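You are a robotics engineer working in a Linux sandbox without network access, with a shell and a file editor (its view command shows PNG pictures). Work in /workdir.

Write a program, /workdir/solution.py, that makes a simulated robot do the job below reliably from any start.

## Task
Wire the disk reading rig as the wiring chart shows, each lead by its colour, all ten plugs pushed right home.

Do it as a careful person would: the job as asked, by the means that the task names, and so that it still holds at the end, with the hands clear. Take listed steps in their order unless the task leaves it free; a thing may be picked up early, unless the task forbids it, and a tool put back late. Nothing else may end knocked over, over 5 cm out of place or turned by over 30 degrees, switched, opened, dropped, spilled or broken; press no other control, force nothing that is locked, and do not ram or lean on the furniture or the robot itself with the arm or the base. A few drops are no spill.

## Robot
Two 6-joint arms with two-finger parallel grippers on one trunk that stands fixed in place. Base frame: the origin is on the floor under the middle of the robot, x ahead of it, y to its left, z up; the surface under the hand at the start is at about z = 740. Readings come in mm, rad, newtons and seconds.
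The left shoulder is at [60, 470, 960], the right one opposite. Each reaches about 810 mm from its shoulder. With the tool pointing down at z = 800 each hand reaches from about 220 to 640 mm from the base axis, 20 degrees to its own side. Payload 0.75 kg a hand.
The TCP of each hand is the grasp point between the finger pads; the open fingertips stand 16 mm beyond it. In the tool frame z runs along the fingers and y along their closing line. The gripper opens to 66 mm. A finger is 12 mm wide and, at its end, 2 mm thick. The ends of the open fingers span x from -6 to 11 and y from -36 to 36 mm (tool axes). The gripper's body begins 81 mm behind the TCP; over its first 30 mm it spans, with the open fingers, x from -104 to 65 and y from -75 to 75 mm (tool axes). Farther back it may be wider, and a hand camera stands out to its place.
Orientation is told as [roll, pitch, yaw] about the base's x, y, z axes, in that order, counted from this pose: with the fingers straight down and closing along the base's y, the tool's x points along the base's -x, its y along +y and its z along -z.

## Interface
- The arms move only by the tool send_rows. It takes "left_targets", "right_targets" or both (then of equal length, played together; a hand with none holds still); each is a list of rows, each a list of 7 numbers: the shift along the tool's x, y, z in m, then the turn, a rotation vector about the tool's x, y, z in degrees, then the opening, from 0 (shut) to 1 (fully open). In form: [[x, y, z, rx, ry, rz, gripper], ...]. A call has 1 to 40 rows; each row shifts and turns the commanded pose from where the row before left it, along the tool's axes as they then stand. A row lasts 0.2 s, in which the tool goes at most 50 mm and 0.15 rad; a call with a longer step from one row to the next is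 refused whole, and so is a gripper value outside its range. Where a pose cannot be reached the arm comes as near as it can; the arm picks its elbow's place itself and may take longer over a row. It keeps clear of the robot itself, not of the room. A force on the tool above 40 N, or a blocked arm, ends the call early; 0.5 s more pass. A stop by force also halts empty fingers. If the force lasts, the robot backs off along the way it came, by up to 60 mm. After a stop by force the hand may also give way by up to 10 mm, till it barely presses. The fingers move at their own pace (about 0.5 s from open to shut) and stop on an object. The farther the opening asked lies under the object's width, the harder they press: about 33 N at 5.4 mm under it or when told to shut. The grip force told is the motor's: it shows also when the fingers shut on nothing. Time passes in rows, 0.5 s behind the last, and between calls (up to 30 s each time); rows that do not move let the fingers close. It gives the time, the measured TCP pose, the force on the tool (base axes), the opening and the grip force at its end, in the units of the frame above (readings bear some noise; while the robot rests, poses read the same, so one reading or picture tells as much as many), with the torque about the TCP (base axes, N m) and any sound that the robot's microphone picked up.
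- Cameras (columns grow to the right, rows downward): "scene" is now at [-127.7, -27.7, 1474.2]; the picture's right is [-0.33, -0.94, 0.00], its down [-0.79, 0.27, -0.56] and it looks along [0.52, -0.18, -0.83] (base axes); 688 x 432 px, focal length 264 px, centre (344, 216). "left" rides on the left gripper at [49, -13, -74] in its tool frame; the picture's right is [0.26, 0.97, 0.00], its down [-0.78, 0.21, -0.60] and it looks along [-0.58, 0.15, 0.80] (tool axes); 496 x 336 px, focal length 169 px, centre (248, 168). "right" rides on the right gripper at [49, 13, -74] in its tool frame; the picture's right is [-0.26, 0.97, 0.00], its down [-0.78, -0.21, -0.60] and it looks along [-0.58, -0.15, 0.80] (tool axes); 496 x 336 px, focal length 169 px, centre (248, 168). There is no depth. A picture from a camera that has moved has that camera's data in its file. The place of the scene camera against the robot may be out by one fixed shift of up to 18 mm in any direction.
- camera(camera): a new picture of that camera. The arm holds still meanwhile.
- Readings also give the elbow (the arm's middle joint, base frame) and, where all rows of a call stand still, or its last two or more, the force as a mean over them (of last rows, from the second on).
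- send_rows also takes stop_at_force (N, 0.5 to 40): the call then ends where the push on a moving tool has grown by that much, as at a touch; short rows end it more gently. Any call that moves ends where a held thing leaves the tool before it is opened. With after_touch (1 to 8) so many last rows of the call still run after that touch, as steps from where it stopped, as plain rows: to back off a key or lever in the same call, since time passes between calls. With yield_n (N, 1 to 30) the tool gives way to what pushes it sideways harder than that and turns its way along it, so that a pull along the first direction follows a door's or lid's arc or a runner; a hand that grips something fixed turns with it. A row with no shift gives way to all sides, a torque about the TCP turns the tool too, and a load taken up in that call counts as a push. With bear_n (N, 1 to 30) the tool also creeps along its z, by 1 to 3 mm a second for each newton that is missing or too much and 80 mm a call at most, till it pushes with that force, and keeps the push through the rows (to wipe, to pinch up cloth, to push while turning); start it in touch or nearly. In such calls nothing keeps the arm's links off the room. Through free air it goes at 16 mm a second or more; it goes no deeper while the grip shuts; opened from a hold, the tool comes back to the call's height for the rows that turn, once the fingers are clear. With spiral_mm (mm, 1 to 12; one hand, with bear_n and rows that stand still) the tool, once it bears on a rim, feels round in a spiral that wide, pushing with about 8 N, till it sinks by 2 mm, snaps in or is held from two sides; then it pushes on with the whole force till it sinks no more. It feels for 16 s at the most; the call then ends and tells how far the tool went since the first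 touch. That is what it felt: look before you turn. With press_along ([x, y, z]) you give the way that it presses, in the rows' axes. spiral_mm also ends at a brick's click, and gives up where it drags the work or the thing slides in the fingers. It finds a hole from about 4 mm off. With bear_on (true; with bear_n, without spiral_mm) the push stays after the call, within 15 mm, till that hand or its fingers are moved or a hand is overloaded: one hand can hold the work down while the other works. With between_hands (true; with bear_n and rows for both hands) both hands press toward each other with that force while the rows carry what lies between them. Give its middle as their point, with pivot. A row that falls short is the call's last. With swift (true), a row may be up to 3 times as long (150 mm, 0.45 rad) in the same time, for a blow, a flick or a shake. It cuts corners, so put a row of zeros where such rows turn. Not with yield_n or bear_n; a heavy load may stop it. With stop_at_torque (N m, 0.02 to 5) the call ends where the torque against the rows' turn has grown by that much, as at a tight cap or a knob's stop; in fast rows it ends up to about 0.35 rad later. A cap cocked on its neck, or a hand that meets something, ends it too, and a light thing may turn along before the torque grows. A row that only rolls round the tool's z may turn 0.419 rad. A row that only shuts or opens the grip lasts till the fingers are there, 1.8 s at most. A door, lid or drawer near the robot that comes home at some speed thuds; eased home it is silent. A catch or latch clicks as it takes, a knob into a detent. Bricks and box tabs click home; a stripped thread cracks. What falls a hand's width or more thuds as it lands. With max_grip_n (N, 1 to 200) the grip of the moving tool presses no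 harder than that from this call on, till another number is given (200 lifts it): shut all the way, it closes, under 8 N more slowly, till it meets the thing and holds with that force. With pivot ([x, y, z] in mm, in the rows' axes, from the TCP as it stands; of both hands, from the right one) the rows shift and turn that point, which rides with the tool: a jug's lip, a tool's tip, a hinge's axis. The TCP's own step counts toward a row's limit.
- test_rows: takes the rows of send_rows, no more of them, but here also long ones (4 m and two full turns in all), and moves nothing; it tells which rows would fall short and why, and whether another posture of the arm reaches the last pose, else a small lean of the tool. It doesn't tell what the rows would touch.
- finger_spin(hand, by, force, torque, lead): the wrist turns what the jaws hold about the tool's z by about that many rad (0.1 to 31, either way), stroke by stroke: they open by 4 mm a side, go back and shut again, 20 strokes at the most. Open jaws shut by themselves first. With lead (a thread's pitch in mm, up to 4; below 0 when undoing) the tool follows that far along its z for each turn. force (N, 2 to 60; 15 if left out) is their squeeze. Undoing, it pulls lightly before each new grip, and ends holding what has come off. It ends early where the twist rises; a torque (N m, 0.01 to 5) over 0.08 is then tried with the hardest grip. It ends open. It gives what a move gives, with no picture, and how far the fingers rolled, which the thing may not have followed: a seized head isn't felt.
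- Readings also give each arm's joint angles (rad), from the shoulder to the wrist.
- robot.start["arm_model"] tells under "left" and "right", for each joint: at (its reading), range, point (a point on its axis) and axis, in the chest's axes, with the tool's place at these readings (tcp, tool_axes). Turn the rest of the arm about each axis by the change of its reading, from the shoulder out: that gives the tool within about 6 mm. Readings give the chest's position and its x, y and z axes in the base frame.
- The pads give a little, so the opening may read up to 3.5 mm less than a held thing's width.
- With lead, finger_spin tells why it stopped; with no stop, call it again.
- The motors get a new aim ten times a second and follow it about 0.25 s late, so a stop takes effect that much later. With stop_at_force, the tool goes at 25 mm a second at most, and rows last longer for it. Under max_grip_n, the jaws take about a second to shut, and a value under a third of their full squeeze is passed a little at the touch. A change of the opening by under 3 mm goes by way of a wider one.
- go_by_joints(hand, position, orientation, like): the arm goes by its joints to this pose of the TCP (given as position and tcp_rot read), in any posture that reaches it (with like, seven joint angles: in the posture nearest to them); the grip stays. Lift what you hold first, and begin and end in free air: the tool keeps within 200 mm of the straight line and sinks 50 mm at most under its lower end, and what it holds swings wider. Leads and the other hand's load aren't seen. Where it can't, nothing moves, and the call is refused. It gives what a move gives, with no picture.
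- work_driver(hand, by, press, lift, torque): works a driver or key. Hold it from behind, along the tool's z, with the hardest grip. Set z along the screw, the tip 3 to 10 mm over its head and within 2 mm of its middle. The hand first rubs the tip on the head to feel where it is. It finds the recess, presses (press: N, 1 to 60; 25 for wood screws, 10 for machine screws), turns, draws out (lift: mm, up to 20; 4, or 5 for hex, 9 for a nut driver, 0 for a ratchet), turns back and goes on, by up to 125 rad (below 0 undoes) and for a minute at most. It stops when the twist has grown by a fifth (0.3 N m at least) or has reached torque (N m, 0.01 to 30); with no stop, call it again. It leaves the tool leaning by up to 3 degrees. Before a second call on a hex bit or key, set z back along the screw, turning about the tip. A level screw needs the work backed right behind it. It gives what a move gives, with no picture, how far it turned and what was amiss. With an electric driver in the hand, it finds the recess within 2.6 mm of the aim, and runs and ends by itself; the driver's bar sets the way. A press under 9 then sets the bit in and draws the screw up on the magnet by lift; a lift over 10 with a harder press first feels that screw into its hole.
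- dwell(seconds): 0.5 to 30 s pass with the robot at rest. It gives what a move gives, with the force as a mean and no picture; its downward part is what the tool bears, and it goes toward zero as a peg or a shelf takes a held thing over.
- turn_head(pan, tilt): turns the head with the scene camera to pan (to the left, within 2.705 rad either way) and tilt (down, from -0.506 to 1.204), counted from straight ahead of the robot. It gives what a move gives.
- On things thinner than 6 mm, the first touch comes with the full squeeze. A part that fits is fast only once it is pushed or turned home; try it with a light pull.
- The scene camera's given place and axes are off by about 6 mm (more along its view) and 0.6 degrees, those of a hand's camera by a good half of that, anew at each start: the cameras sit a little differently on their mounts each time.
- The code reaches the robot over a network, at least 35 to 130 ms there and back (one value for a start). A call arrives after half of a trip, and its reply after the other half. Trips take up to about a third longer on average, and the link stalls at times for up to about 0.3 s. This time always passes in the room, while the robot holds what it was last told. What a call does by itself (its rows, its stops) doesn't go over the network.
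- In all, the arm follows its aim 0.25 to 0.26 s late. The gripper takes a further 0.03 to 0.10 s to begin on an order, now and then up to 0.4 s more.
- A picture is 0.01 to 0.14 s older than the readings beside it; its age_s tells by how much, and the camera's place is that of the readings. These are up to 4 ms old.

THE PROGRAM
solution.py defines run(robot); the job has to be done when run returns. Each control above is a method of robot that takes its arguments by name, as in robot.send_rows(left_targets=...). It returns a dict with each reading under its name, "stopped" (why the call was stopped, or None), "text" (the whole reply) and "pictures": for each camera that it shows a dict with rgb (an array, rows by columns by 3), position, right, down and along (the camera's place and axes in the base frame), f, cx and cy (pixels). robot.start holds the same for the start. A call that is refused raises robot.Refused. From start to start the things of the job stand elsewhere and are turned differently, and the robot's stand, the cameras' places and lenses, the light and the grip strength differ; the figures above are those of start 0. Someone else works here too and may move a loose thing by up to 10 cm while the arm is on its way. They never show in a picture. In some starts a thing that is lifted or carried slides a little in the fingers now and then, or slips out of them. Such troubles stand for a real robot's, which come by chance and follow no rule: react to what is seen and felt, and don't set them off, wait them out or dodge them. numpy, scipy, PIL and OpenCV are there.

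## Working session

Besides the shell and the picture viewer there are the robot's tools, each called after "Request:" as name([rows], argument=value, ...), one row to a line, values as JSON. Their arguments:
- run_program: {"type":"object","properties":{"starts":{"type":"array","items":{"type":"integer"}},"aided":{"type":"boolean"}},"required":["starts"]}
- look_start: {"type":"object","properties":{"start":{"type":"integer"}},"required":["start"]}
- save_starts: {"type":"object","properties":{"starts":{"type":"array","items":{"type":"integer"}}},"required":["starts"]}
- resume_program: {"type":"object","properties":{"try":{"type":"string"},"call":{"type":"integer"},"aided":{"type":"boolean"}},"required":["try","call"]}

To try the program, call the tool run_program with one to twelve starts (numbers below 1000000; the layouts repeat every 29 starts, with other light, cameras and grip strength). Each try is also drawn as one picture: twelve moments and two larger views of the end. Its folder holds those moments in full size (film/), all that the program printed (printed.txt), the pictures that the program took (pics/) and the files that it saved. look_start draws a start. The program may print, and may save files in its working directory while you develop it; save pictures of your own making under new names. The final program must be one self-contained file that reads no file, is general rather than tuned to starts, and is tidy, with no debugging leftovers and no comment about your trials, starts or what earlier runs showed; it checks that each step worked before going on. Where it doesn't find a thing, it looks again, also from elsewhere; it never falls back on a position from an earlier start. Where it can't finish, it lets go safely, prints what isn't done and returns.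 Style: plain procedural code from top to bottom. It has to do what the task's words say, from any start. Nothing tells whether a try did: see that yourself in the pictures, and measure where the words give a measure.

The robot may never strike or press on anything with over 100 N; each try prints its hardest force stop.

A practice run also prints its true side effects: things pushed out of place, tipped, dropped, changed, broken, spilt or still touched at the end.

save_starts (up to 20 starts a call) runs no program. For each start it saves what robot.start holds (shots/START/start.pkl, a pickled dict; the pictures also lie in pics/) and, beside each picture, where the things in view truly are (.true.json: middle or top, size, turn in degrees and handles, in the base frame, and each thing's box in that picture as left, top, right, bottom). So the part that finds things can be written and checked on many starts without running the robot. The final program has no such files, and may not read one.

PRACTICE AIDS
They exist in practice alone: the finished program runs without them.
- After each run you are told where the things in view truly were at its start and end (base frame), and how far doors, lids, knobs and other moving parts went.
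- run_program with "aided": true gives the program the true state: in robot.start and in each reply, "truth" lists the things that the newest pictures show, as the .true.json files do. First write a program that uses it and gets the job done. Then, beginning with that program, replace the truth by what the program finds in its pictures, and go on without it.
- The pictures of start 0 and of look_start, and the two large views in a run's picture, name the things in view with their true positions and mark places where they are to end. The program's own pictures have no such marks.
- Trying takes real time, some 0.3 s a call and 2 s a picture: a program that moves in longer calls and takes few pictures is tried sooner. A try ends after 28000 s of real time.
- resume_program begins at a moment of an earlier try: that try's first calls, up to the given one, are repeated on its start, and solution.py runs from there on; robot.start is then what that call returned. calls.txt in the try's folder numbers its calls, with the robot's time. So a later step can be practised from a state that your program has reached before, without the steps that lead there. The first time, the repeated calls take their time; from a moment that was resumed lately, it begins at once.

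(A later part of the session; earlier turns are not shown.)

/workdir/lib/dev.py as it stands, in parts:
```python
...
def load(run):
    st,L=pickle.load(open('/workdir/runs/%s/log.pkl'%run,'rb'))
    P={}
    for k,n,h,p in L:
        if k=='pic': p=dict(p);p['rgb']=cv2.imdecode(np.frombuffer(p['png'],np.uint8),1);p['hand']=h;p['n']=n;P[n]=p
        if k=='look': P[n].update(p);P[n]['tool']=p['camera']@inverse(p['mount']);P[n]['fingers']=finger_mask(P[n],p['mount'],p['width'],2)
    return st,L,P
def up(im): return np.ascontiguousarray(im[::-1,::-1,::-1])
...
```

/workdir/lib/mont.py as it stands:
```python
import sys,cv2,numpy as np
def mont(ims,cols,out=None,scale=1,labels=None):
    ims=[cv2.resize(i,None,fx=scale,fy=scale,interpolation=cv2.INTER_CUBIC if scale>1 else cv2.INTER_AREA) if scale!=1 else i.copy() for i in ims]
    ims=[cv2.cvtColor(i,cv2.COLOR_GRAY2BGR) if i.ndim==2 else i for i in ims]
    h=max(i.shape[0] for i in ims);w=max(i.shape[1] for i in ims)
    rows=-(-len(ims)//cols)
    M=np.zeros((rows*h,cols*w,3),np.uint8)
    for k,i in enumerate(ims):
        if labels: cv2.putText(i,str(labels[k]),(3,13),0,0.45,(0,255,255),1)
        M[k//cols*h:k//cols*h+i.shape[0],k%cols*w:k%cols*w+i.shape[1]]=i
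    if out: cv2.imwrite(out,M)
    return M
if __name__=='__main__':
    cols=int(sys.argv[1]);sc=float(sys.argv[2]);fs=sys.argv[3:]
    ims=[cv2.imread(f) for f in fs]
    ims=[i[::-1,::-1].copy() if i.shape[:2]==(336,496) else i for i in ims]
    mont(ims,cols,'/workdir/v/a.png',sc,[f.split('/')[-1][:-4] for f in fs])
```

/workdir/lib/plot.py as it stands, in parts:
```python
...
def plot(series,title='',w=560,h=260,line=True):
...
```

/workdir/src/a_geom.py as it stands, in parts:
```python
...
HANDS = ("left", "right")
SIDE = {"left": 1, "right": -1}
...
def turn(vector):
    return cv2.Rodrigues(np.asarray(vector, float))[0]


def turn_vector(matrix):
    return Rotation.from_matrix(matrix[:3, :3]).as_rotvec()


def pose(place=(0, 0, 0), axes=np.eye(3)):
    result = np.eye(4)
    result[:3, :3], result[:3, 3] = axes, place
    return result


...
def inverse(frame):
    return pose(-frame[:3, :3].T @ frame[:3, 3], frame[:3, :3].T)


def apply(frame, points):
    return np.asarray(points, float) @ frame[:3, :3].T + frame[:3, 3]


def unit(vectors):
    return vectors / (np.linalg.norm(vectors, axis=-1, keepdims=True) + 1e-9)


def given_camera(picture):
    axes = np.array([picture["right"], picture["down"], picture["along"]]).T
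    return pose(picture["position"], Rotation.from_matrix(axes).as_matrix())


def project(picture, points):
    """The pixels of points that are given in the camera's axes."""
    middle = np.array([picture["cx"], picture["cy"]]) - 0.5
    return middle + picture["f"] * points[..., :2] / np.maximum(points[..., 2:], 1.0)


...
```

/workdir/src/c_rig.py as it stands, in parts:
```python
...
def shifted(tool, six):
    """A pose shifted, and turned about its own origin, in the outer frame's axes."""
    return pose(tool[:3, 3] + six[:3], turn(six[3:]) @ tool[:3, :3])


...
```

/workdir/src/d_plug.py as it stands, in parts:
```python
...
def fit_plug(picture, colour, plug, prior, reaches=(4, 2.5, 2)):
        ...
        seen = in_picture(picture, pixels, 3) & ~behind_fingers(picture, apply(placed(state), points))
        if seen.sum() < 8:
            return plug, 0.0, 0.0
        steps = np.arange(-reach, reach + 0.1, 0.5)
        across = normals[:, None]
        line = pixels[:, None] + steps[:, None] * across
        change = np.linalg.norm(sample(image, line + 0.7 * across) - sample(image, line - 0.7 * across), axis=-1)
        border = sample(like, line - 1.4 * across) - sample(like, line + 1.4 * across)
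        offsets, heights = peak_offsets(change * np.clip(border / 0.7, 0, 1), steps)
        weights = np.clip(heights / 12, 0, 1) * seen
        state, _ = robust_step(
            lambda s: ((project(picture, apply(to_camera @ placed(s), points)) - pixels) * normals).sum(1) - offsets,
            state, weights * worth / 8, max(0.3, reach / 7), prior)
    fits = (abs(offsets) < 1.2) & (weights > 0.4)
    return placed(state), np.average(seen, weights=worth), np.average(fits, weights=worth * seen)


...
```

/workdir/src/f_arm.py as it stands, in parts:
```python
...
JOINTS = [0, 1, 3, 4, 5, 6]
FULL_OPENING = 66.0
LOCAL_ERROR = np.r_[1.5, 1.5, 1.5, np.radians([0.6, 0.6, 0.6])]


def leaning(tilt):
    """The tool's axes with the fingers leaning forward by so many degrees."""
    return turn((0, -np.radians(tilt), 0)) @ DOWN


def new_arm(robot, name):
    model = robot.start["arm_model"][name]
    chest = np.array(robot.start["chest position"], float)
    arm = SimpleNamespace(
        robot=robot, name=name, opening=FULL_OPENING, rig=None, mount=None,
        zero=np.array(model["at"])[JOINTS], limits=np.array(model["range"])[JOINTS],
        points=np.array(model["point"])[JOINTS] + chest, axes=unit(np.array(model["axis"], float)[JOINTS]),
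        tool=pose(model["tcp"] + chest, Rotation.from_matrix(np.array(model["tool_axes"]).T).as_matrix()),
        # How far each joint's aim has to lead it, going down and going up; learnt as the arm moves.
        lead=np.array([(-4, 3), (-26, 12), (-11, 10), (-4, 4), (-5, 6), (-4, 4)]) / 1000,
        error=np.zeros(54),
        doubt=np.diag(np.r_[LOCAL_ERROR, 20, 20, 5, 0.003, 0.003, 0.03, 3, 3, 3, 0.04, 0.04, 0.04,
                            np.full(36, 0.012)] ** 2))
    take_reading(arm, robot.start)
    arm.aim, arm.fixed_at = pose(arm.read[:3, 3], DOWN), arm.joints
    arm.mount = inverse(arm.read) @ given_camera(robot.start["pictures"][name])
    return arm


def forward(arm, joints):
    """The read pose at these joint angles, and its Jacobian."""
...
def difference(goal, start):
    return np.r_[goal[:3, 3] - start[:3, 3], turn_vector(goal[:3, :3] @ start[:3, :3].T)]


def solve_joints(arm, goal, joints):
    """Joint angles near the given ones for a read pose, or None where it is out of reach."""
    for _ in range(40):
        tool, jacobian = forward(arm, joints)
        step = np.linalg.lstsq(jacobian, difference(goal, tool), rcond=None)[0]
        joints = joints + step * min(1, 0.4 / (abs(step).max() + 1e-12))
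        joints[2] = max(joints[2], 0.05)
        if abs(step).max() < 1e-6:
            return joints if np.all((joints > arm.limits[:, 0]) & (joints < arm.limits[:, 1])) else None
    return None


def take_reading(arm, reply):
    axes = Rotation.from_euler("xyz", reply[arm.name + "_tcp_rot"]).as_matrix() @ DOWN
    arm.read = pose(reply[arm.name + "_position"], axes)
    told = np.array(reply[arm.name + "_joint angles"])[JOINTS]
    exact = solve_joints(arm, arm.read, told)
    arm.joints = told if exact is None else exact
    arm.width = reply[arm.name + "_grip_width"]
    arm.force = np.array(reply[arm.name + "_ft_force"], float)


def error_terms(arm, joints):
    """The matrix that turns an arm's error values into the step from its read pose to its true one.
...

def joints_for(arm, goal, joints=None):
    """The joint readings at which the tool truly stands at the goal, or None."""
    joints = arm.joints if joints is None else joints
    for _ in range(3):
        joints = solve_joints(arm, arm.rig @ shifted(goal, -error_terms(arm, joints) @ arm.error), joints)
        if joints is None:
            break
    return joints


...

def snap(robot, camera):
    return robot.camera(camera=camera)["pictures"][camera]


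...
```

```bash
cd /workdir; cat > t.py <<'E'
import re,sys
for r in ('1','5','8'):
    L=[l for l in open('runs/008_start%s/trace.txt'%r) if 'look' not in l]
    print('==',r)
    for i,l in enumerate(L):
        l=re.sub(' +',' ',l.strip())
        if re.match(r'\[\d+ \d+s\] (yellow|blue|black|grey)',l) or 'width' in l or 'END' in l: print(l[:110])
        if 'first touch' in l or 'REPLY stopped' in l:
            a=re.sub(' +',' ',L[i-1].strip());b=re.sub(' +',' ',L[i+1].strip())
            print('  ',a[:48],'|',l[:10],'sank' if 'sank' in l else l[10:110] if 'stopped' in l else '-','SNAP' if 'snap' in l else '','|',b[b.find('F ['):b.find('[([')])
E
python3 t.py
```

```text
== 1
[15 23s] yellow [(array([-125.44, 262.8 , 6.45, 0.75, 0.15, 23.74]), np.float64(0.66)), (array([-104.73, 214.3
[24 34s] width 12.9 26.2
   [32 42s] gap 1 (0, 0) [-1.43 0.01 0.06 -0.02 0.1 | [33 51s] R sank  | F [-2. -0.3 5.4] tip [10.81 0.66 -0.5 1.89 -0.42 -0.29] 
   [40 58s] gap 1 (2, 1) [-1.38 2.38 1.54 0.22 -0.1 | [41 67s] R sank SNAP | F [-1.5 0.7 5.3] tip [13.24 0.48 0.46 3.32 -0.46 -1.37] 
   [48 74s] gap 1 (-1, -2) [-2.58 0.26 -3.29 0.07 0 | [49 88s] R -  | F [-16.2 -0.3 -5.4] tip [ 0.22 9.35 -4.76 2.83 0.63 -0.77] 
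   [56 95s] gap 1 (0, 0) [ 0.88 -1.97 1.13 0.17 -0. | [57 100s]  sank SNAP | F [-5.2 1.2 5.6] tip [13.17 0.38 0.75 2.19 -2.75 -1.03] 
[61 103s] END [-0.6 -0.15 1.08 -0.46 -0.51 -1.34] 1.0 0.9561068702290078 [([488.0, 268.0, 780.0], -91.0, 92)]
[63 105s] blue [(array([-34.76, 94.95, 5.06, -0.23, 0.13, 7.85]), np.float64(0.56)), (array([-42.15, 146.91, 5
[72 115s] width 15.8 25.9
   [80 123s] gap 1 (0, 0) [-0.84 1.21 -0.44 0.11 0. | [81 132s]  sank SNAP | F [-2.2 1.8 3.1] tip [10.73 0.05 0.24 0.58 -0.34 0.03] 
   [88 139s] gap 1 (2, 1) [-0.57 0.68 0.99 -0.27 -0 | [89 148s]  sank SNAP | F [-1.6 0.9 1.3] tip [10.18 -0.24 0.35 -1.35 0.21 -1.51] 
   [96 155s] gap 1 (-1, -2) [-1.19 -0.65 -1.66 -0.1 | [97 160s]  sank SNAP | F [-1.7 1.9 3.4] tip [10.55 0.22 0.23 -0.41 -2.94 -1.06] 
   [104 167s] gap 1 (0, 0) [-4.19 2.52 -8.09 0.49 0 | [105 172s] sank SNAP | F [-3.8 2.8 5.6] tip [10.78 0.02 0.34 -1.11 -2.39 -0.36] 
[109 175s] END [ 0.37 -0.23 0.16 -1.44 0.33 -0.04] 1.0 0.9887005649717513 [([486.0, 144.0, 780.0], -90.0, 90)]
[115 183s] black [(array([-103.6 , -115.13, 5.87, -0.02, -0.01, 11.52]), np.float64(0.71)), (array([ -94.8 , -
[123 193s] width 10.9 25.9
   [131 201s] gap 1 (0, 0) [-0.86 -0.46 -0.41 -0.13 | [132 211s] sank SNAP | F [-2.1 -1. 4.3] tip [11.21 -0.47 0.06 0.83 1.17 0.51] 
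   [139 218s] gap 1 (2, 1) [-1.17 0.92 0.88 0.17 0. | [140 226s] sank SNAP | F [-3.6 -1.5 5.7] tip [12.25 -0.76 -0.78 -0.22 1.74 -0.9 ] 
   [147 233s] gap 1 (-1, -2) [-1. -0.59 -1.47 0.03  | [148 239s] sank SNAP | F [-2.1 -0.8 4. ] tip [ 9.83 -1.99 -1.52 0.72 0.86 -1.84] 
   [155 246s] gap 1 (0, 0) [-0.63 0.05 -0.69 -0.21  | [156 251s] sank SNAP | F [-4.4 -1.7 5.5] tip [10.91 -2.28 -2.72 -0.23 2.9 -2.66] 
[160 255s] END [ 1.15 -0.65 -0.62 -0.73 -0.1 -1.01] 1.0 0.3468468468468466 [([487.0, -278.0, 780.0], -90.0, 90
[162 258s] grey [(array([-47.82, 18.4 , 6.17, -0.32, -0.18, 18.57]), np.float64(0.69)), (array([-33.97, -31.16
[169 266s] width 20.1 25.9
   [169 266s] width 20.1 25.9 | [171 269s]  REPLY stopped in row 3 (right hand): the held thing left the tool; the commanded pose is now the me  | F [-3.1 -5.4 1. ] tip [-25.34 101.31 9.38 -0.79 -0.14 13.32] [
   [177 276s] gap 1 (0, 0) [-1.33 -0.83 -0.05 -0.19 | [178 294s] -  | F [-14. 4.6 -5.5] tip [14.63 -6.05 -1.36 0. 2.58 0.43] [
[183 299s] END [ 0.16 1.08 0.09 -0.07 -0.02 0.04] 1.0 0.03484320557491289 []
== 5
[15 22s] yellow [(array([-66.8 , 240.1 , 6.45, -0.5 , -0.06, 20.66]), np.float64(0.53))]
[23 32s] width 12.8 33.2
   [31 41s] gap 1 (0, 0) [-0.72 0.2 -0.26 0.06 0.13 | [32 50s] R sank SNAP | F [-3.4 0.4 5.2] tip [12.75 -0.48 0.98 0.44 -1.49 -1.58] 
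   [39 57s] gap 1 (2, 1) [-0.98 1.57 1.8 0. -0.1 -0 | [40 66s] R sank SNAP | F [-2.2 0.4 4.8] tip [12.17 0.21 1.1 2.56 -1.2 -1.35] 
   [47 73s] gap 1 (-1, -2) [-2.47 -1.86 -1.29 0.17  | [48 84s] R sank  | F [-1.4 0.5 2. ] tip [ 9.02 -0.24 0.52 2.23 3.66 -0.95] 
   [55 91s] gap 1 (0, 0) [-1.06 -0.48 -0.39 0.02 -0 | [56 95s] R sank SNAP | F [-4.9 0.9 6.4] tip [13.4 0.05 0.71 1.88 -0.65 -0.87] 
[60 99s] END [-0.22 -0.09 1.24 -0.77 -0.1 -0.27] 1.0 0.9343339587242026 [([489.0, 318.0, 780.0], -90.0, 90)]
[62 101s] blue [(array([-102.91, 129.04, 5.1 , 0.24, 0.04, 8.76]), np.float64(0.62))]
[69 110s] width 15.8 33.1
   [77 118s] gap 1 (0, 0) [-0.94 1.24 0.38 0.1 -0.1 | [78 129s]  sank SNAP | F [-2. 0.6 4.2] tip [ 9.6 0. 0.6 -1.09 -0.78 -0.73] 
   [85 136s] gap 1 (2, 1) [-1.61 3.19 0.27 0.13 0.0 | [86 152s]  sank  | F [-1.5 0.2 2.9] tip [ 8.07 -0.08 0.37 -0.23 1.83 0.69] 
   [93 159s] gap 1 (-1, -2) [-1.99 0.3 -3.1 -0.01 0 | [94 178s]  sank  | F [-2.1 1. 2.7] tip [ 7.1 -0.17 -0.19 -1.03 10.28 0.73] 
   [101 185s] gap 1 (0, 0) [-0.77 -0.06 -0.03 0.07  | [102 190s] sank SNAP | F [-7.2 3.7 8.2] tip [10.91 -0.34 0.38 0.45 -0.02 -1.05] 
[106 194s] END [ 0.24 -0.51 0.3 -0.57 2.07 -0.58] 1.0 0.9849906191369605 [([485.0, 194.0, 780.0], -90.0, 89)]
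[112 202s] black [(array([ -95.08, -167.49, 5.9 , -0.05, 0. , -8.27]), np.float64(0.65)), (array([ -88.09, -11
[118 210s] width 10.8 33.2
   [126 218s] gap 1 (0, 0) [-1.64 -0.01 -1.15 0.09  | [127 228s] sank SNAP | F [-1.1 -1.6 3.2] tip [11.65 -1.41 0.13 0.32 0.31 -0.07] 
   [134 235s] gap 1 (2, 1) [-0.95 1.57 1.15 0.14 -0 | [135 244s] sank SNAP | F [-2.2 -1.1 2.5] tip [12.48 -1.27 -0.16 0.22 0.17 -1.45] 
   [142 251s] gap 1 (-1, -2) [-1.58 -2.03 -2.48 0.1 | [143 256s] sank SNAP | F [-2.7 -0.9 3.9] tip [12.38 -1.81 -0.38 1.1 -0.33 -1.92] 
   [150 263s] gap 1 (0, 0) [-0.85 -1.87 -0.46 0.1 0 | [151 267s] sank SNAP | F [-3.2 -2.6 3.5] tip [12.34 -1.04 -0.35 -0.1 1.28 -1.18] 
[155 271s] END [ 0.63 -1.11 -0.6 -0.77 -0.2 -1.49] 1.0 0.32314410480349337 [([487.0, -228.0, 780.0], -90.0, 89
[157 274s] grey [(array([-67.3 , -27.58, 6.13, 0. , 0.07, 42.21]), np.float64(0.73)), (array([-90.37, 18.23, 6
[166 286s] width 19.8 32.8
   [166 286s] width 19.8 32.8 | [168 290s]  REPLY stopped in row 11 (right hand): the held thing left the tool; the commanded pose is now the m  | F [-2.9 -3.8 1.1] tip [-33.22 17.33 0.11 -0.51 1.38 6.53] [
   [174 296s] gap 1 (0, 0) [-2.07 -0.65 -0.68 -0.23 | [175 314s] -  | F [-11.8 7.8 2.4] tip [16.14 -4.44 -1. -0.29 0.69 1.7 ] [
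[180 320s] END [ 0.15 0. -0.01 0.06 -0.01 -0.02] 0.9896193771626297 0.026223776223776224 []
== 8
[15 24s] yellow [(array([-98.48, 292.39, 6.45, 0.43, 0.1 , 15.14]), np.float64(0.69)), (array([-85.77, 241.02,
[24 34s] width 12.8 32.3
   [32 43s] gap 1 (0, 0) [-1.07 -1.07 -0.45 -0.08 0 | [33 50s] R sank  | F [-1.9 1.4 1.2] tip [ 7.89 -0.33 0.83 0.52 -1.48 -0.3 ] 
   [40 57s] gap 1 (2, 1) [-2.17 2.53 0.07 0.2 -0.04 | [41 66s] R sank  | F [-2.5 1.4 2.5] tip [ 9.87 -0.65 1.4 0.12 -0.49 -0.76] 
   [48 73s] gap 1 (-1, -2) [-2.17 -1.14 -2.53 -0.05 | [49 84s] R sank  | F [-2.6 0.7 1.9] tip [ 8.55 -0.07 0.57 2.09 -0.08 1.06] 
   [56 92s] gap 1 (0, 0) [-2.42 1.25 -1.49 0.08 0.1 | [57 95s] R sank SNAP | F [-0.8 -0.4 6.5] tip [12.36 -0.43 0.69 -0.7 0.09 -0.72] 
[61 99s] END [-0.25 -0.45 0.9 -1.87 0.41 -0.7 ] 1.0 0.9530956848030018 [([488.0, 268.0, 780.0], -90.0, 91)]
[63 101s] blue [(array([-52.43, 92.7 , 5.06, -0.3 , 0.14, -4.34]), np.float64(0.6)), (array([-49.2 , 145.08, 5
[69 108s] width 15.7 33.2
   [77 117s] gap 1 (0, 0) [-0.41 0.31 0.07 0.23 0.3 | [78 128s]  sank SNAP | F [-2.8 2.5 3.7] tip [ 9.25 -0.3 0.7 -0.39 0.02 -0.29] 
   [85 136s] gap 1 (2, 1) [-0.33 0.5 2.46 -0.22 -0. | [86 152s]  sank  | F [-2.1 1.3 2.6] tip [ 7.76 -0.29 0.56 -0.35 1.49 -0.14] 
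   [93 160s] gap 1 (-1, -2) [-2.28 -1.63 -3.14 -0.1 | [94 177s]  -  | F [-14.2 7.8 0.9] tip [ 1.44 -2.91 -4.85 -0.48 -7.33 0.74] 
   [101 185s] gap 1 (0, 0) [-1.32 0.34 1.2 -0.29 -0 | [102 195s] sank SNAP | F [-3. 2. 4.4] tip [ 9.95 -0.38 0.44 2.07 1.49 -0.53] 
[106 199s] END [ 0.31 -0.43 0.38 -0.1 0.9 -0.44] 1.0 0.9889298892988929 [([485.0, 144.0, 780.0], -90.0, 89)]
[112 208s] black [(array([-108.8 , -78.38, 5.86, 0.48, 0.07, 17.79]), np.float64(0.74)), (array([ -92.79, -128
[120 218s] width 11.0 33.2
   [128 226s] gap 1 (0, 0) [-0.97 -0.37 0.53 0.05 0 | [129 238s] sank SNAP | F [-2. -1.6 2.7] tip [ 9.93 -2.3 -1.75 -0.1 2.67 -2.17] 
   [136 246s] gap 1 (2, 1) [-0.87 1.28 1.09 -0. 0.1 | [137 254s] sank SNAP | F [-2. -0.9 1.5] tip [10.53 -2.02 -2.09 -1.87 3.09 -2.04] 
   [144 262s] gap 1 (-1, -2) [-0.82 -1.94 -1.63 -0. | [145 269s] sank SNAP | F [-3.9 -0.9 6.8] tip [11.19 -2.42 -1.81 0.17 2.13 -2.46] 
   [152 277s] gap 1 (0, 0) [-0.47 -0.7 0.01 -0.09 - | [153 281s] sank SNAP | F [-5.6 -1.1 6.4] tip [11.5 -1.98 -3.04 -1.6 3.55 -2.23] 
[157 285s] END [ 0.79 -0.94 -0.66 -0.16 -0.1 -1.45] 1.0 0.3278008298755187 [([487.0, -278.0, 780.0], -90.0, 89
[159 288s] grey [(array([-102.93, 16.03, 6.09, 0.02, 0.06, 17.52]), np.float64(0.7)), (array([-86.71, -35.7 , 
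[165 296s] width 20.0 33.0
   [173 304s] gap 1 (0, 0) [-1.13 0.92 -0.08 0.14 0 | [174 314s] sank  | F [-0.9 0.8 2.7] tip [ 5.57 -0.21 0.1 -0.65 0.43 1. ] 
   [181 321s] gap 1 (2, 1) [-0.62 1.48 1.2 -0.01 -0 | [182 338s] -  | F [-7.7 -3.9 -0.2] tip [-0.42 2.84 -1.17 0.42 0.3 0.42] 
   [189 345s] gap 1 (-1, -2) [-2.12 0.04 -2.53 0.11 | [190 350s] sank  | F [-1.8 -0.9 3.1] tip [ 5.67 0.13 0.2 -0.7 -0.69 0.52] 
   [197 357s] gap 1 (0, 0) [-0.98 -0.14 0.26 -0.2 0 | [198 361s] sank SNAP | F [-3.9 -3.1 7.2] tip [ 7.79 0.12 0. -1.32 1.9 -0.78] 
[202 365s] END [-0.96 0.38 1.05 -0. 2.33 -0.17] 1.0 0.9740259740259739 [([486.0, -168.0, 780.0], -90.0, 90)]
```

```bash
cd /workdir; for r in 1 5; do grep -A14 '\] grey' runs/008_start$r/trace.txt | sed "s/  */ /g" | cut -c1-200; done; cat > t.py <<'E'
exec(open('lib/dev.py').read())
ims=[];lab=[]
for r,ns in (('1',(166,172,126,133,160)),('5',(161,169)),('8',(126,157))):
    st,L,P=load('008_start'+r)
    for n in ns:
        n=min(P,key=lambda k:abs(k-n));ims.append(up(P[n]['rgb']));lab.append('%s/%d'%(r,n))
mont(ims,3,'v/a.png',labels=lab)
E
python3 t.py
```

```text
[162 258s] grey [(array([-47.82, 18.4 , 6.17, -0.32, -0.18, 18.57]), np.float64(0.69)), (array([-33.97, -31.16, 6.09, -0.05, 0.11, 19.34]), np.float64(0.65))]
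[164 261s] look right True tool [-51.87 -42.38 43.32 4.35 -29.38 19.2 ] jump [ 0.52 -1.35 0.8 0.02 0.43 0.31]
[166 263s] look right True tool [-51.11 -37.56 19.95 4.88 -30.57 19.49] jump [-0.03 -0.06 -0.31 0.12 -0.24 0.21]
[168 265s] settle True [ 0.58 -1.46 0.22 0.44 -0.39 0.33]
[169 266s] width 20.1 25.9
[171 269s] REPLY stopped in row 3 (right hand): the held thing left the tool; the commanded pose is now the measured one ['stopped in row 3 (right hand): the held thing left the tool; the commanded po
[172 269s] look right True tool [-52.76 -60.01 61.28 3.32 -30.35 14.04] jump [-0.17 0.24 -0.36 -0.02 -0.37 -0.11]
[172 269s] held [ 0.04 1.55 -0.35 -0.33 0.42 -0.93] 0.04 F [-3.1 -5.4 1. ] tip [-25.34 101.31 9.38 -0.79 -0.14 13.32] []
[175 273s] look right True tool [ -39.12 -152.07 49.53 0.76 -30.37 0.95] jump [0.19 0.28 0.22 0.15 0.03 0.04]
[175 273s] held [ 0.04 1.46 -0.39 -0.3 0.35 -0.93] 0.02 F [-4.4 -3.7 0.7] tip [-10.54 2.9 -2.41 0.18 -0.03 0.17] []
[176 275s] gap 5 (0, 0) [-4.54 0.64 -0.29 -0.18 0.18 -0.34]
[177 276s] gap 1 (0, 0) [-1.33 -0.83 -0.05 -0.19 0.07 0.06]
[178 294s] REPLY None ['the right tool went since the first touch: [0.4, -3.6, 0.4]']
[179 294s] look right True tool [ -12.33 -159.02 52.01 -0.32 -27.94 2.04] jump [-0.1 0.04 0.43 -0.13 -0.04 -0. ]
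[179 294s] held [-1.09 -0.52 -0.61 0.86 0.52 -1.42] 0.24 F [-14. 4.6 -5.5] tip [14.63 -6.05 -1.36 0. 2.58 0.43] []
[157 274s] grey [(array([-67.3 , -27.58, 6.13, 0. , 0.07, 42.21]), np.float64(0.73)), (array([-90.37, 18.23, 6.12, -0.34, -0.2 , 42.72]), np.float64(0.64))]
[159 278s] look right True tool [-80.68 -46.61 44.15 10.11 -28.81 41.61] jump [ 0.7 -3.26 0.85 -0.12 -0.5 0.07]
[161 280s] look right True tool [-79.82 -39.5 20.68 10.7 -29.53 40.97] jump [-0.33 0.26 -0.47 0.01 -0.13 -0.05]
[165 285s] settle True [-0.69 -0.17 0.35 0.32 0.12 0.26]
[166 286s] width 19.8 32.8
[168 290s] REPLY stopped in row 11 (right hand): the held thing left the tool; the commanded pose is now the measured one ['stopped in row 11 (right hand): the held thing left the tool; the commanded 
[169 290s] look right True tool [ -62.13 -138.84 52.87 1.48 -28.58 6.64] jump [ 0.13 0.32 -0.01 0.17 0.26 0.29]
[169 290s] held [ 0.89 -0.17 -0.34 -0.22 0.01 -0.2 ] 0.0 F [-2.9 -3.8 1.1] tip [-33.22 17.33 0.11 -0.51 1.38 6.53] []
[172 294s] look right True tool [ -39.25 -148.92 52.63 0.64 -29.98 0.23] jump [ 0.39 -0.09 0.04 0.12 -0.08 -0.11]
[172 294s] held [ 1.17 -0.17 0.05 -0.2 1.14 0.04] 0.11 F [-4.5 -4.3 1.3] tip [-9.59 4.23 0.79 0.35 1.15 0.43] []
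[173 295s] gap 5 (0, 0) [-3.53 1.04 1.79 0.33 0.17 -0.23]
[174 296s] gap 1 (0, 0) [-2.07 -0.65 -0.68 -0.23 -0.08 0.03]
[175 314s] REPLY None ['the right tool went since the first touch: [0.0, -2.9, 1.5]']
[176 314s] look right True tool [ -12.55 -157.12 51.56 -0.31 -29.46 1.89] jump [-0.23 -0.58 1.3 -0.06 -0.15 -0.07]
[176 314s] held [ 0.29 -1.01 -0.57 0.49 0.15 -0.02] 0.2 F [-11.8 7.8 2.4] tip [16.14 -4.44 -1. -0.29 0.69 1.7 ] []
```

View /workdir/v/a.png

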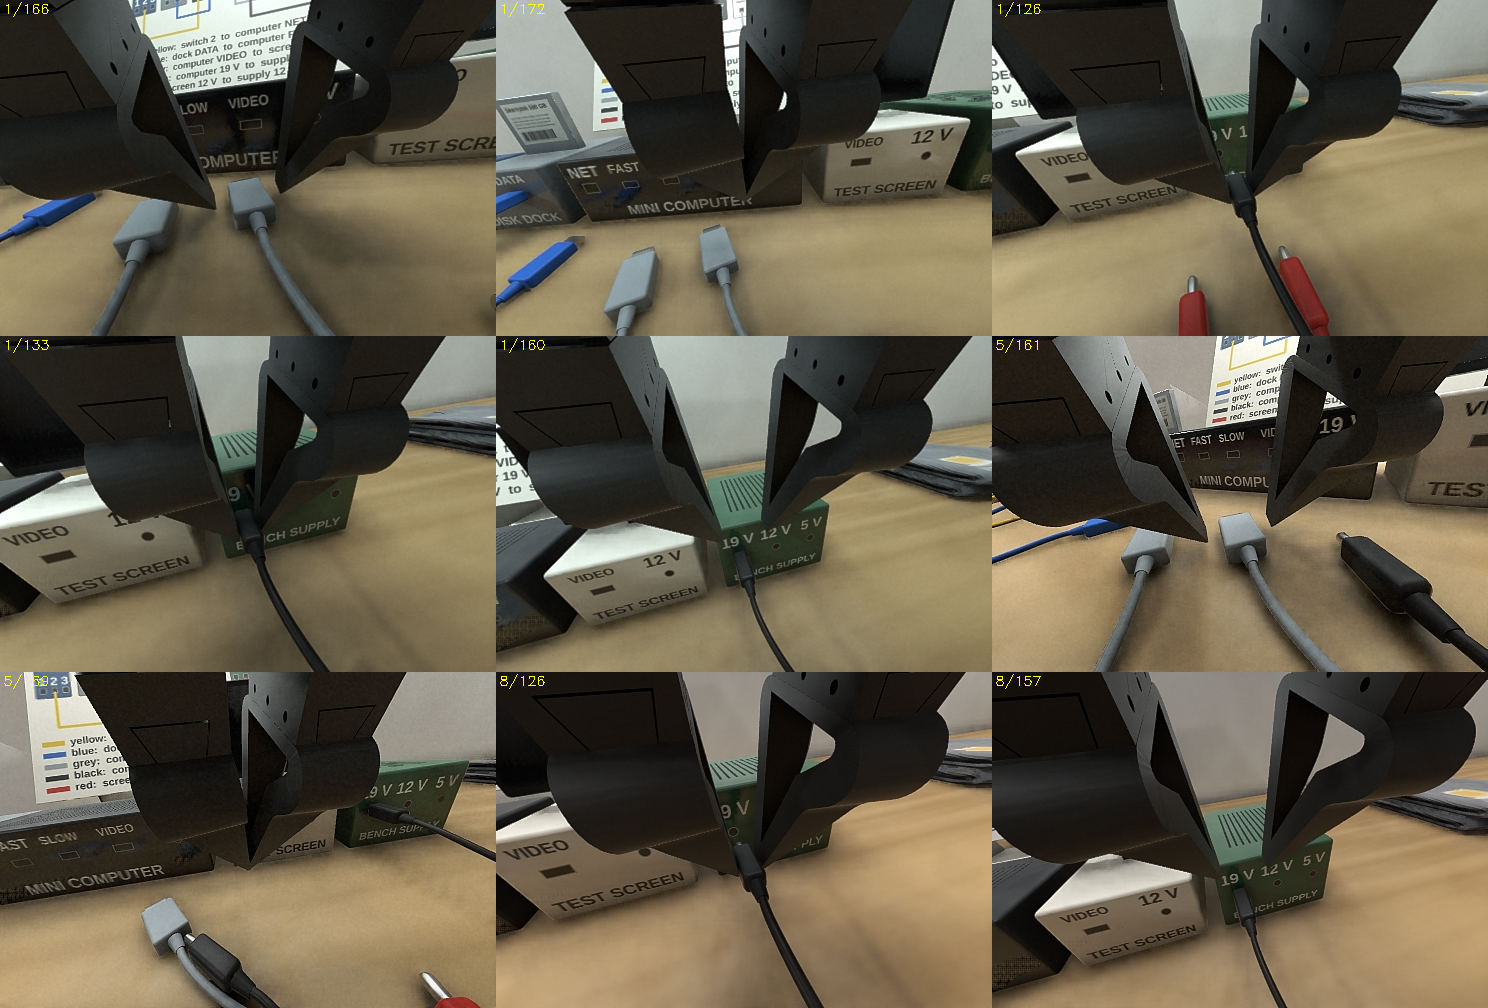

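```bash
cd /workdir; cat > t.py <<'E'
exec(open('lib/dev.py').read())
C={r:load(r)[2] for r in('006_start16','006_start2','004_start7')}
def tri(*obs):
    A=0;b=0;R=[]
    for r,n,x,y in obs:
        p=C[r][n];c=p['camera'];d=unit(c[:3,:3]@[(495-x+.5-248)/p['f'],(335-y+.5-168)/p['f'],1]);M=np.eye(3)-np.outer(d,d);A=A+M;b=b+M@c[:3,3];R.append((M,c[:3,3]))
    X=np.linalg.solve(A,b);return X,[round(np.linalg.norm(M@(X-c)),1) for M,c in R]
a,b,c=C
print(tri((a,33,196,12),(a,37,264,36),(b,39,231,42),(b,33,198,17),(c,77,527+1000-992-200,401-336),(c,121,221,24)))
print(tri((a,33,207,83),(a,37,268,96),(b,39,237,105),(b,33,209,89)))
print(tri((a,33,196,12),(a,37,264,36),(b,39,231,42),(b,33,198,17)))
print(tri((a,33,295,6),(b,33,294,12),(c,77,310,63)))
print(tri((c,23,272,44),(c,70,183,54),(c,17,259,152)))
print(tri((c,23,342,51),(c,70,251,63),(c,17,307,163)))
st,L,P=load('006_start1');p=P[11];cam=given_camera(p)
S=[q for k,n,h,q in L if k=='send' and n in(4,9)]
im=cv2.resize(p['rgb'][...,::-1],None,fx=4,fy=4,interpolation=cv2.INTER_CUBIC)
ims=[]
for q in S:
    for box in ([(-104,65),(-75,75),(-111,-81)],[(-104,-50),(-24,24),(-125,-81)]):
        for i in range(8):
            for k in range(3):
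                ia=[i>>m&1 for m in range(3)];ib=list(ia);ib[k]=1
                u=project(p,apply(inverse(cam)@q['read'],[[box[m][j[m]] for m in range(3)] for j in(ia,ib)]))*4+2
                cv2.line(im,*[tuple(map(int,x)) for x in u],(0,255,255) if box[1][1]>30 else (255,0,255))
    u=project(p,apply(inverse(cam)@q['read'],(0,0,-100)))*4
    ims.append(cv2.getRectSubPix(im,(600,600),tuple(u)))
mont(ims,2,'v/a.png')
E
python3 t.py
```

```text
(array([ -14.76, -122.08,  147.08]), [np.float64(22.6), np.float64(40.5), np.float64(9.0), np.float64(24.8), np.float64(76.6), np.float64(19.9)])
(array([  47.86, -116.92,   81.09]), [np.float64(1.2), np.float64(1.4), np.float64(1.2), np.float64(1.4)])
(array([  53.52, -120.48,  157.48]), [np.float64(1.9), np.float64(1.0), np.float64(2.0), np.float64(0.7)])
(array([  50.47, -234.82,  156.7 ]), [np.float64(1.1), np.float64(0.9), np.float64(1.7)])
(array([ 60.05, 206.71, 127.62]), [np.float64(1.8), np.float64(0.4), np.float64(2.1)])
(array([ 74.7 , 141.35, 129.05]), [np.float64(6.3), np.float64(1.5), np.float64(5.8)])
```

View /workdir/v/a.png

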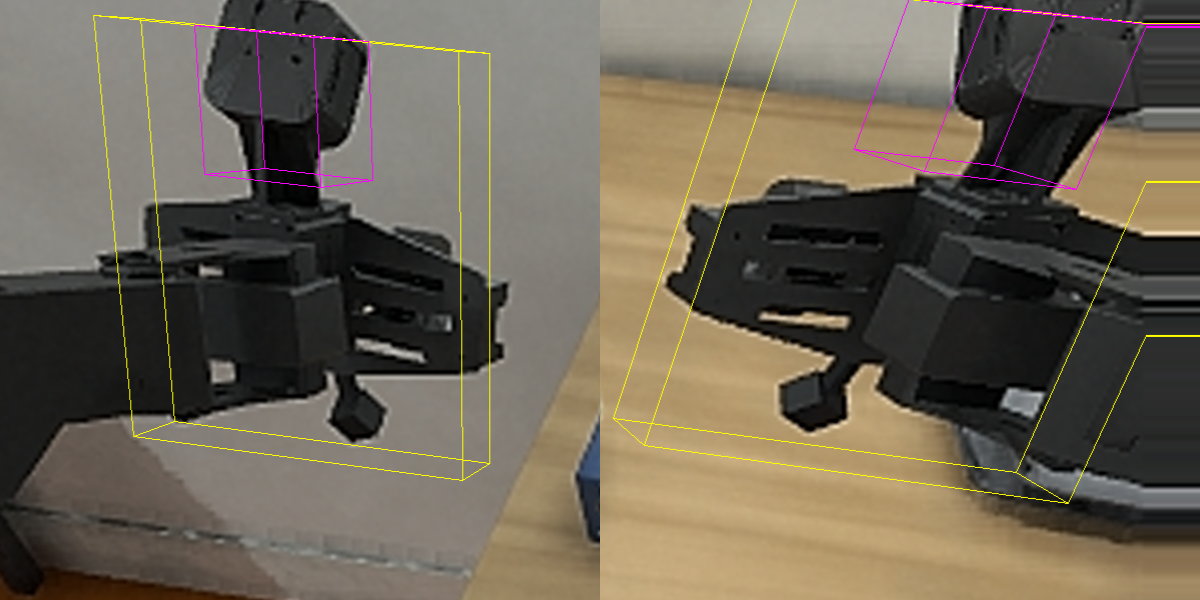

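```bash
cd /workdir; cat > t.py <<'E'
exec(open('lib/dev.py').read())
D={}
for run in ('008_start1','008_start5','008_start8'):
    st,L=pickle.load(open('runs/%s/log.pkl'%run,'rb'))
    R={n:p for k,n,h,p in L if k=='send_rows'}
    for hand in HANDS:
        last=None;sync=False
        for k,n,h,p in L:
            if k=='send' and h==hand:
                if R[n]['stopped']: sync=True
                elif 'first touch' in R[n]['text']: sync=False
                elif sync and abs(p['force'][0])<7: D.setdefault((run,hand),[]).append(np.r_[p['joints']-last['joints'],p['aimed']-p['joints'],np.hypot(p['read'][0,3]-60,p['read'][1,3]-470*SIDE[h])/1000])
                last=p
ims=[]
for j in range(6): ims.append(plot([(np.arcsinh(np.array(d)[:,j]*200),np.array(d)[:,6+j]*1000) for d in D.values()],'j%d gap vs asinh(dq/5mrad)'%j,w=480,h=260,line=False))
for j in range(3): ims.append(plot([(lambda d:(d[:,12],d[:,6+j]*1000))(np.array([x for x in d if abs(x[j])>.004])) for d in D.values()],'j%d gap vs reach'%j,w=480,h=260,line=False))
mont(ims,3,'v/a.png')
E
python3 t.py
```

```text
(no output)
```

View /workdir/v/a.png

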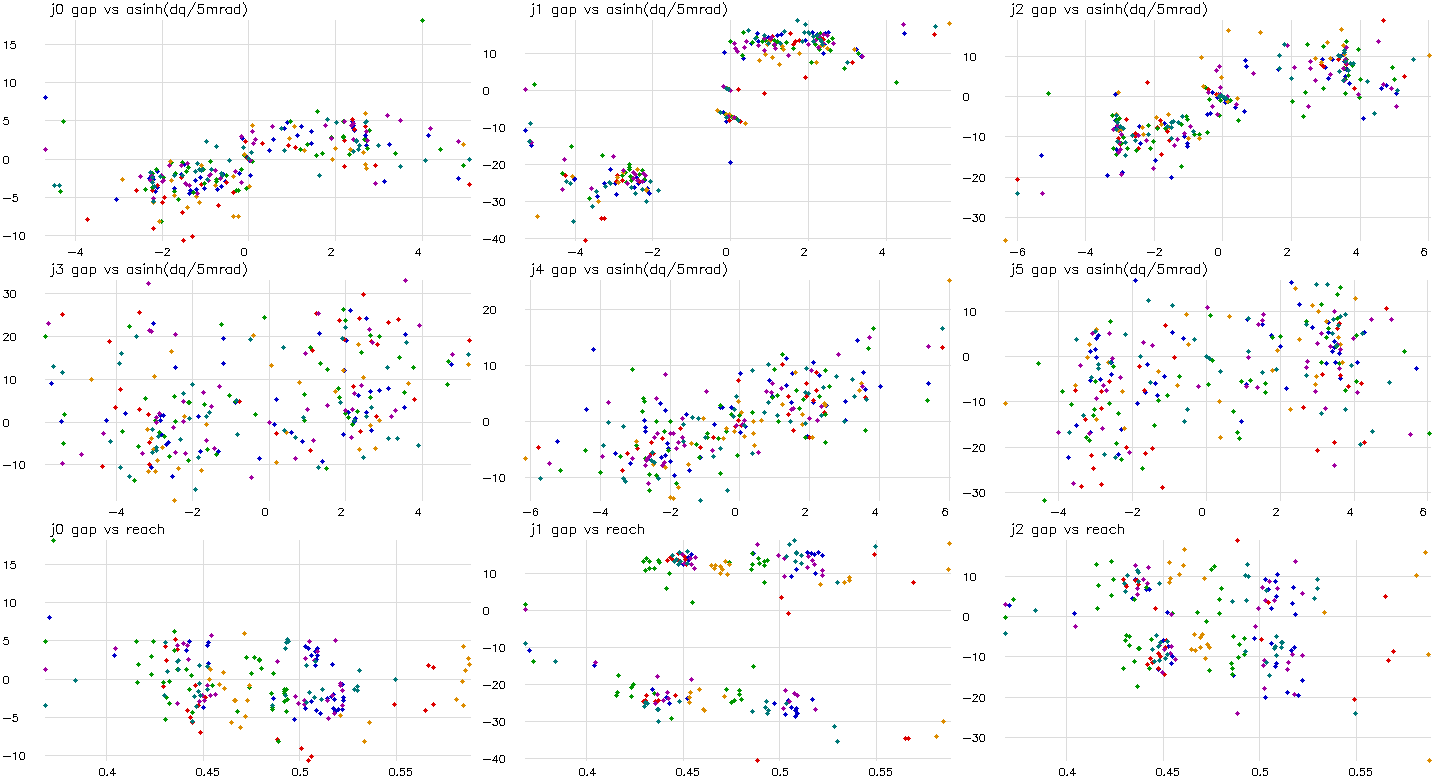

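```bash
cd /workdir; python3 - <<'E'
s=open('src/f_arm.py').read()
a=s.index('        # How far each joint');b=s.index('        error=np.zeros(54)')
s=s[:a]+s[b:]
s=s.replace('FULL_OPENING = 66.0\n','''FULL_OPENING = 66.0
# How far each joint's aim has to lead it against its friction, going down and going up.
LEADS = np.array([(-3, 3), (-25, 13), (-9, 8), (-3, 3), (-4, 4), (-3, 3)]) / 1000
''')
s=s.replace("rig=None, mount=None,","rig=None, heard=\"\", parked=False,")
a=s.index('def joints_for');b=s.index('def snap(')
s=s[:a]+'''def joints_for(arm, goal):
    """The joint readings at which the tool truly stands at the goal, or None."""
    wrist = apply(arm.rig @ goal, (0, 0, -200)) - arm.points[1]
    waist = np.arctan2(-SIDE[arm.name] * wrist[1], wrist[0])
    joints = np.array([waist, 0.6, 1.2, 0, 1.3, waist])
    for _ in range(3):
        joints = solve_joints(arm, arm.rig @ shifted(goal, -error_terms(arm, joints) @ arm.error), joints)
        if joints is None:
            return None
    return joints if np.all((joints > arm.limits[:, 0] + 0.05) & (joints < arm.limits[:, 1] - 0.05)) else None


def path(arm, start, goal, speed):
    """Read poses one row apart between two sets of joint angles, at that many mm a second.

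    The tool goes straight, and turns as evenly moving joints would turn it.
    """
    way = difference(forward(arm, goal)[0], arm.aim)
    length = max(np.linalg.norm(way[:3]), 300 * np.linalg.norm(way[3:]))
    shares = np.linspace(0, 1, int(max(length / (0.2 * speed), np.linalg.norm(goal - start) / 0.17)) + 2)
    while True:
        aims = [pose(arm.aim[:3, 3] + s * way[:3], forward(arm, start + s * (goal - start))[0][:3, :3]) for s in shares]
        if all(np.linalg.norm(difference(a, b)[3:]) < 0.14 for a, b in zip(aims, aims[1:])):
            return aims[1:]
        shares = np.linspace(0, 1, len(shares) + 1)


def send(arm, aims, **options):
    """Lead the arm's aim through read poses. False if the robot stopped on the way."""
    for first in range(0, len(aims), 40):
        part = aims[first:first + 40]
        steps = [inverse(before) @ aim for before, aim in zip([arm.aim] + part, part)]
        rows = [[*(step[:3, 3] / 1000).tolist(), *np.degrees(turn_vector(step)).tolist(), arm.opening / FULL_OPENING]
                for step in steps]
        reply = arm.robot.send_rows(**{arm.name + "_targets": rows}, **options)
        take_reading(arm, reply)
        arm.aim = part[-1]
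        if reply["stopped"] or "out of reach" in reply["text"]:
            arm.aim = arm.read
            return False
    return True


def drive(arm, joints, speed):
    """Bring the joints to these readings, aiming beyond them by what their friction takes.

    Rows are steps from the robot's aim, which is not told. Where the joints come to rest corrects
    the belief about it.
    """
    start = solve_joints(arm, arm.aim, arm.joints)
    if start is None:
        start, arm.aim = arm.joints, forward(arm, arm.joints)[0]
    moving = abs(joints - arm.joints) > 0.001
    aimed = np.where(moving, joints + np.where(joints < arm.joints, *LEADS.T), start)
    aims = path(arm, start, aimed, speed)
    went = send(arm, aims + aims[-1:])
    if went and np.linalg.norm(arm.force) < 12:
        short = (joints - arm.joints) * moving
        arm.aim = forward(arm, aimed - short + 0.5 * np.clip(short, -0.015, 0.015))[0]
    return went


def travel(arm, goal, speed=150):
    joints = joints_for(arm, goal)
    return joints is not None and drive(arm, joints, speed)


def set_opening(arm, opening):
    arm.opening = float(opening)
    return send(arm, [arm.aim] * 3)


'''+s[b:]
s=s.replace('''        if abs(step).max() < 1e-6:
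            return joints if np.all((joints > arm.limits[:, 0]) & (joints < arm.limits[:, 1])) else None
''','''        if abs(step).max() < 1e-6:
            if joints[4] < 0:
                joints[3:] = joints[3] + np.pi, -joints[4], joints[5] + np.pi
            return (joints + np.pi) % (2 * np.pi) - np.pi
''').replace('"""Joint angles near the given ones for a read pose, or None where it is out of reach."""','"""Joint angles for a read pose, with the wrist bent its usual way, or None where it is out of reach."""')
s=s.replace('''    arm.force = np.array(reply[arm.name + "_ft_force"], float)
''','''    arm.force = np.array(reply[arm.name + "_ft_force"], float)
    arm.heard += str(reply.get("heard") or "")
''')
open('src/f_arm.py','w').write(s)
s=open('src/d_plug.py').read()
s=s.replace("border / 0.7","border / 0.4")
open('src/d_plug.py','w').write(s)
E
cat > t.py <<'E'
exec(open('lib/dev.py').read())
st,L,P=load('008_start1')
for h in HANDS:
    a=new_arm(SimpleNamespace(start=st),h);print(a.points,a.axes,a.zero,sep='\n')
    q=np.array([.5,.5,1.5,.3,.4,.2]);q2=q.copy();q2[3:]=q[3]+np.pi,-q[4],q[5]+np.pi
    print('flip',difference(forward(a,q)[0],forward(a,q2)[0])*[1,1,1,1000,1000,1000])
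    a.rig=pose((500,0,740));t=time.time()
    for y,yaw,tl in((300,-26,30),(300,0,30),(0,0,45),(100,90,30),(100,-90,30),(200,170,20)):
        print(joints_for(a,pose((-80,y*SIDE[h],20),turn((0,0,np.radians(yaw*SIDE[h])))@leaning(tl))))
    print(time.time()-t)
E
python3 t.py
```

```text
[[  60.   470.1  912.1]
 [  60.   470.1  960.1]
 [ 169.2  367.9 1226.9]
 [ 313.3  233.  1194.8]
 [ 385.3  165.6 1178.7]
 [ 384.3  166.4 1073.9]]
[[ 0.    0.   -1.  ]
 [ 0.68  0.73  0.  ]
 [ 0.68  0.73  0.  ]
 [-0.72  0.67  0.16]
 [ 0.68  0.73 -0.  ]
 [ 0.01 -0.01  1.  ]]
[0.75 0.31 1.42 0.   1.42 0.75]
flip [-0.05 -0.06 -0.04  0.03  0.13 -0.03]
None
[ 0.58  0.45  2.26 -1.61  0.28  2.13]
[ 1.14  0.96  1.26 -1.03  0.84  1.83]
None
[ 0.64  0.71  1.66  0.8   0.59 -1.56]
[ 0.58  0.84  1.32  0.14  1.3  -2.79]
0.0304415225982666
[[  60.  -469.9  912. ]
 [  60.  -469.9  960.1]
 [ 161.7 -376.1 1232.9]
 [ 307.9 -241.3 1211.2]
 [ 380.9 -173.9 1200.3]
 [ 379.9 -174.8 1095.6]]
[[ 0.    0.    1.  ]
 [-0.68  0.74  0.  ]
 [-0.68  0.74  0.  ]
 [ 0.73  0.67 -0.11]
 [-0.68  0.74  0.  ]
 [-0.01 -0.01 -1.  ]]
[0.74 0.27 1.41 0.   1.47 0.74]
flip [-0.06  0.06 -0.07  0.19 -0.1   0.11]
None
[ 0.58  0.45  2.26 -1.61  0.28  2.13]
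[ 1.14  0.96  1.26 -1.03  0.84  1.83]
None
[ 0.64  0.71  1.66  0.8   0.59 -1.56]
[ 0.58  0.84  1.32  0.14  1.3  -2.79]
0.029843807220458984
```

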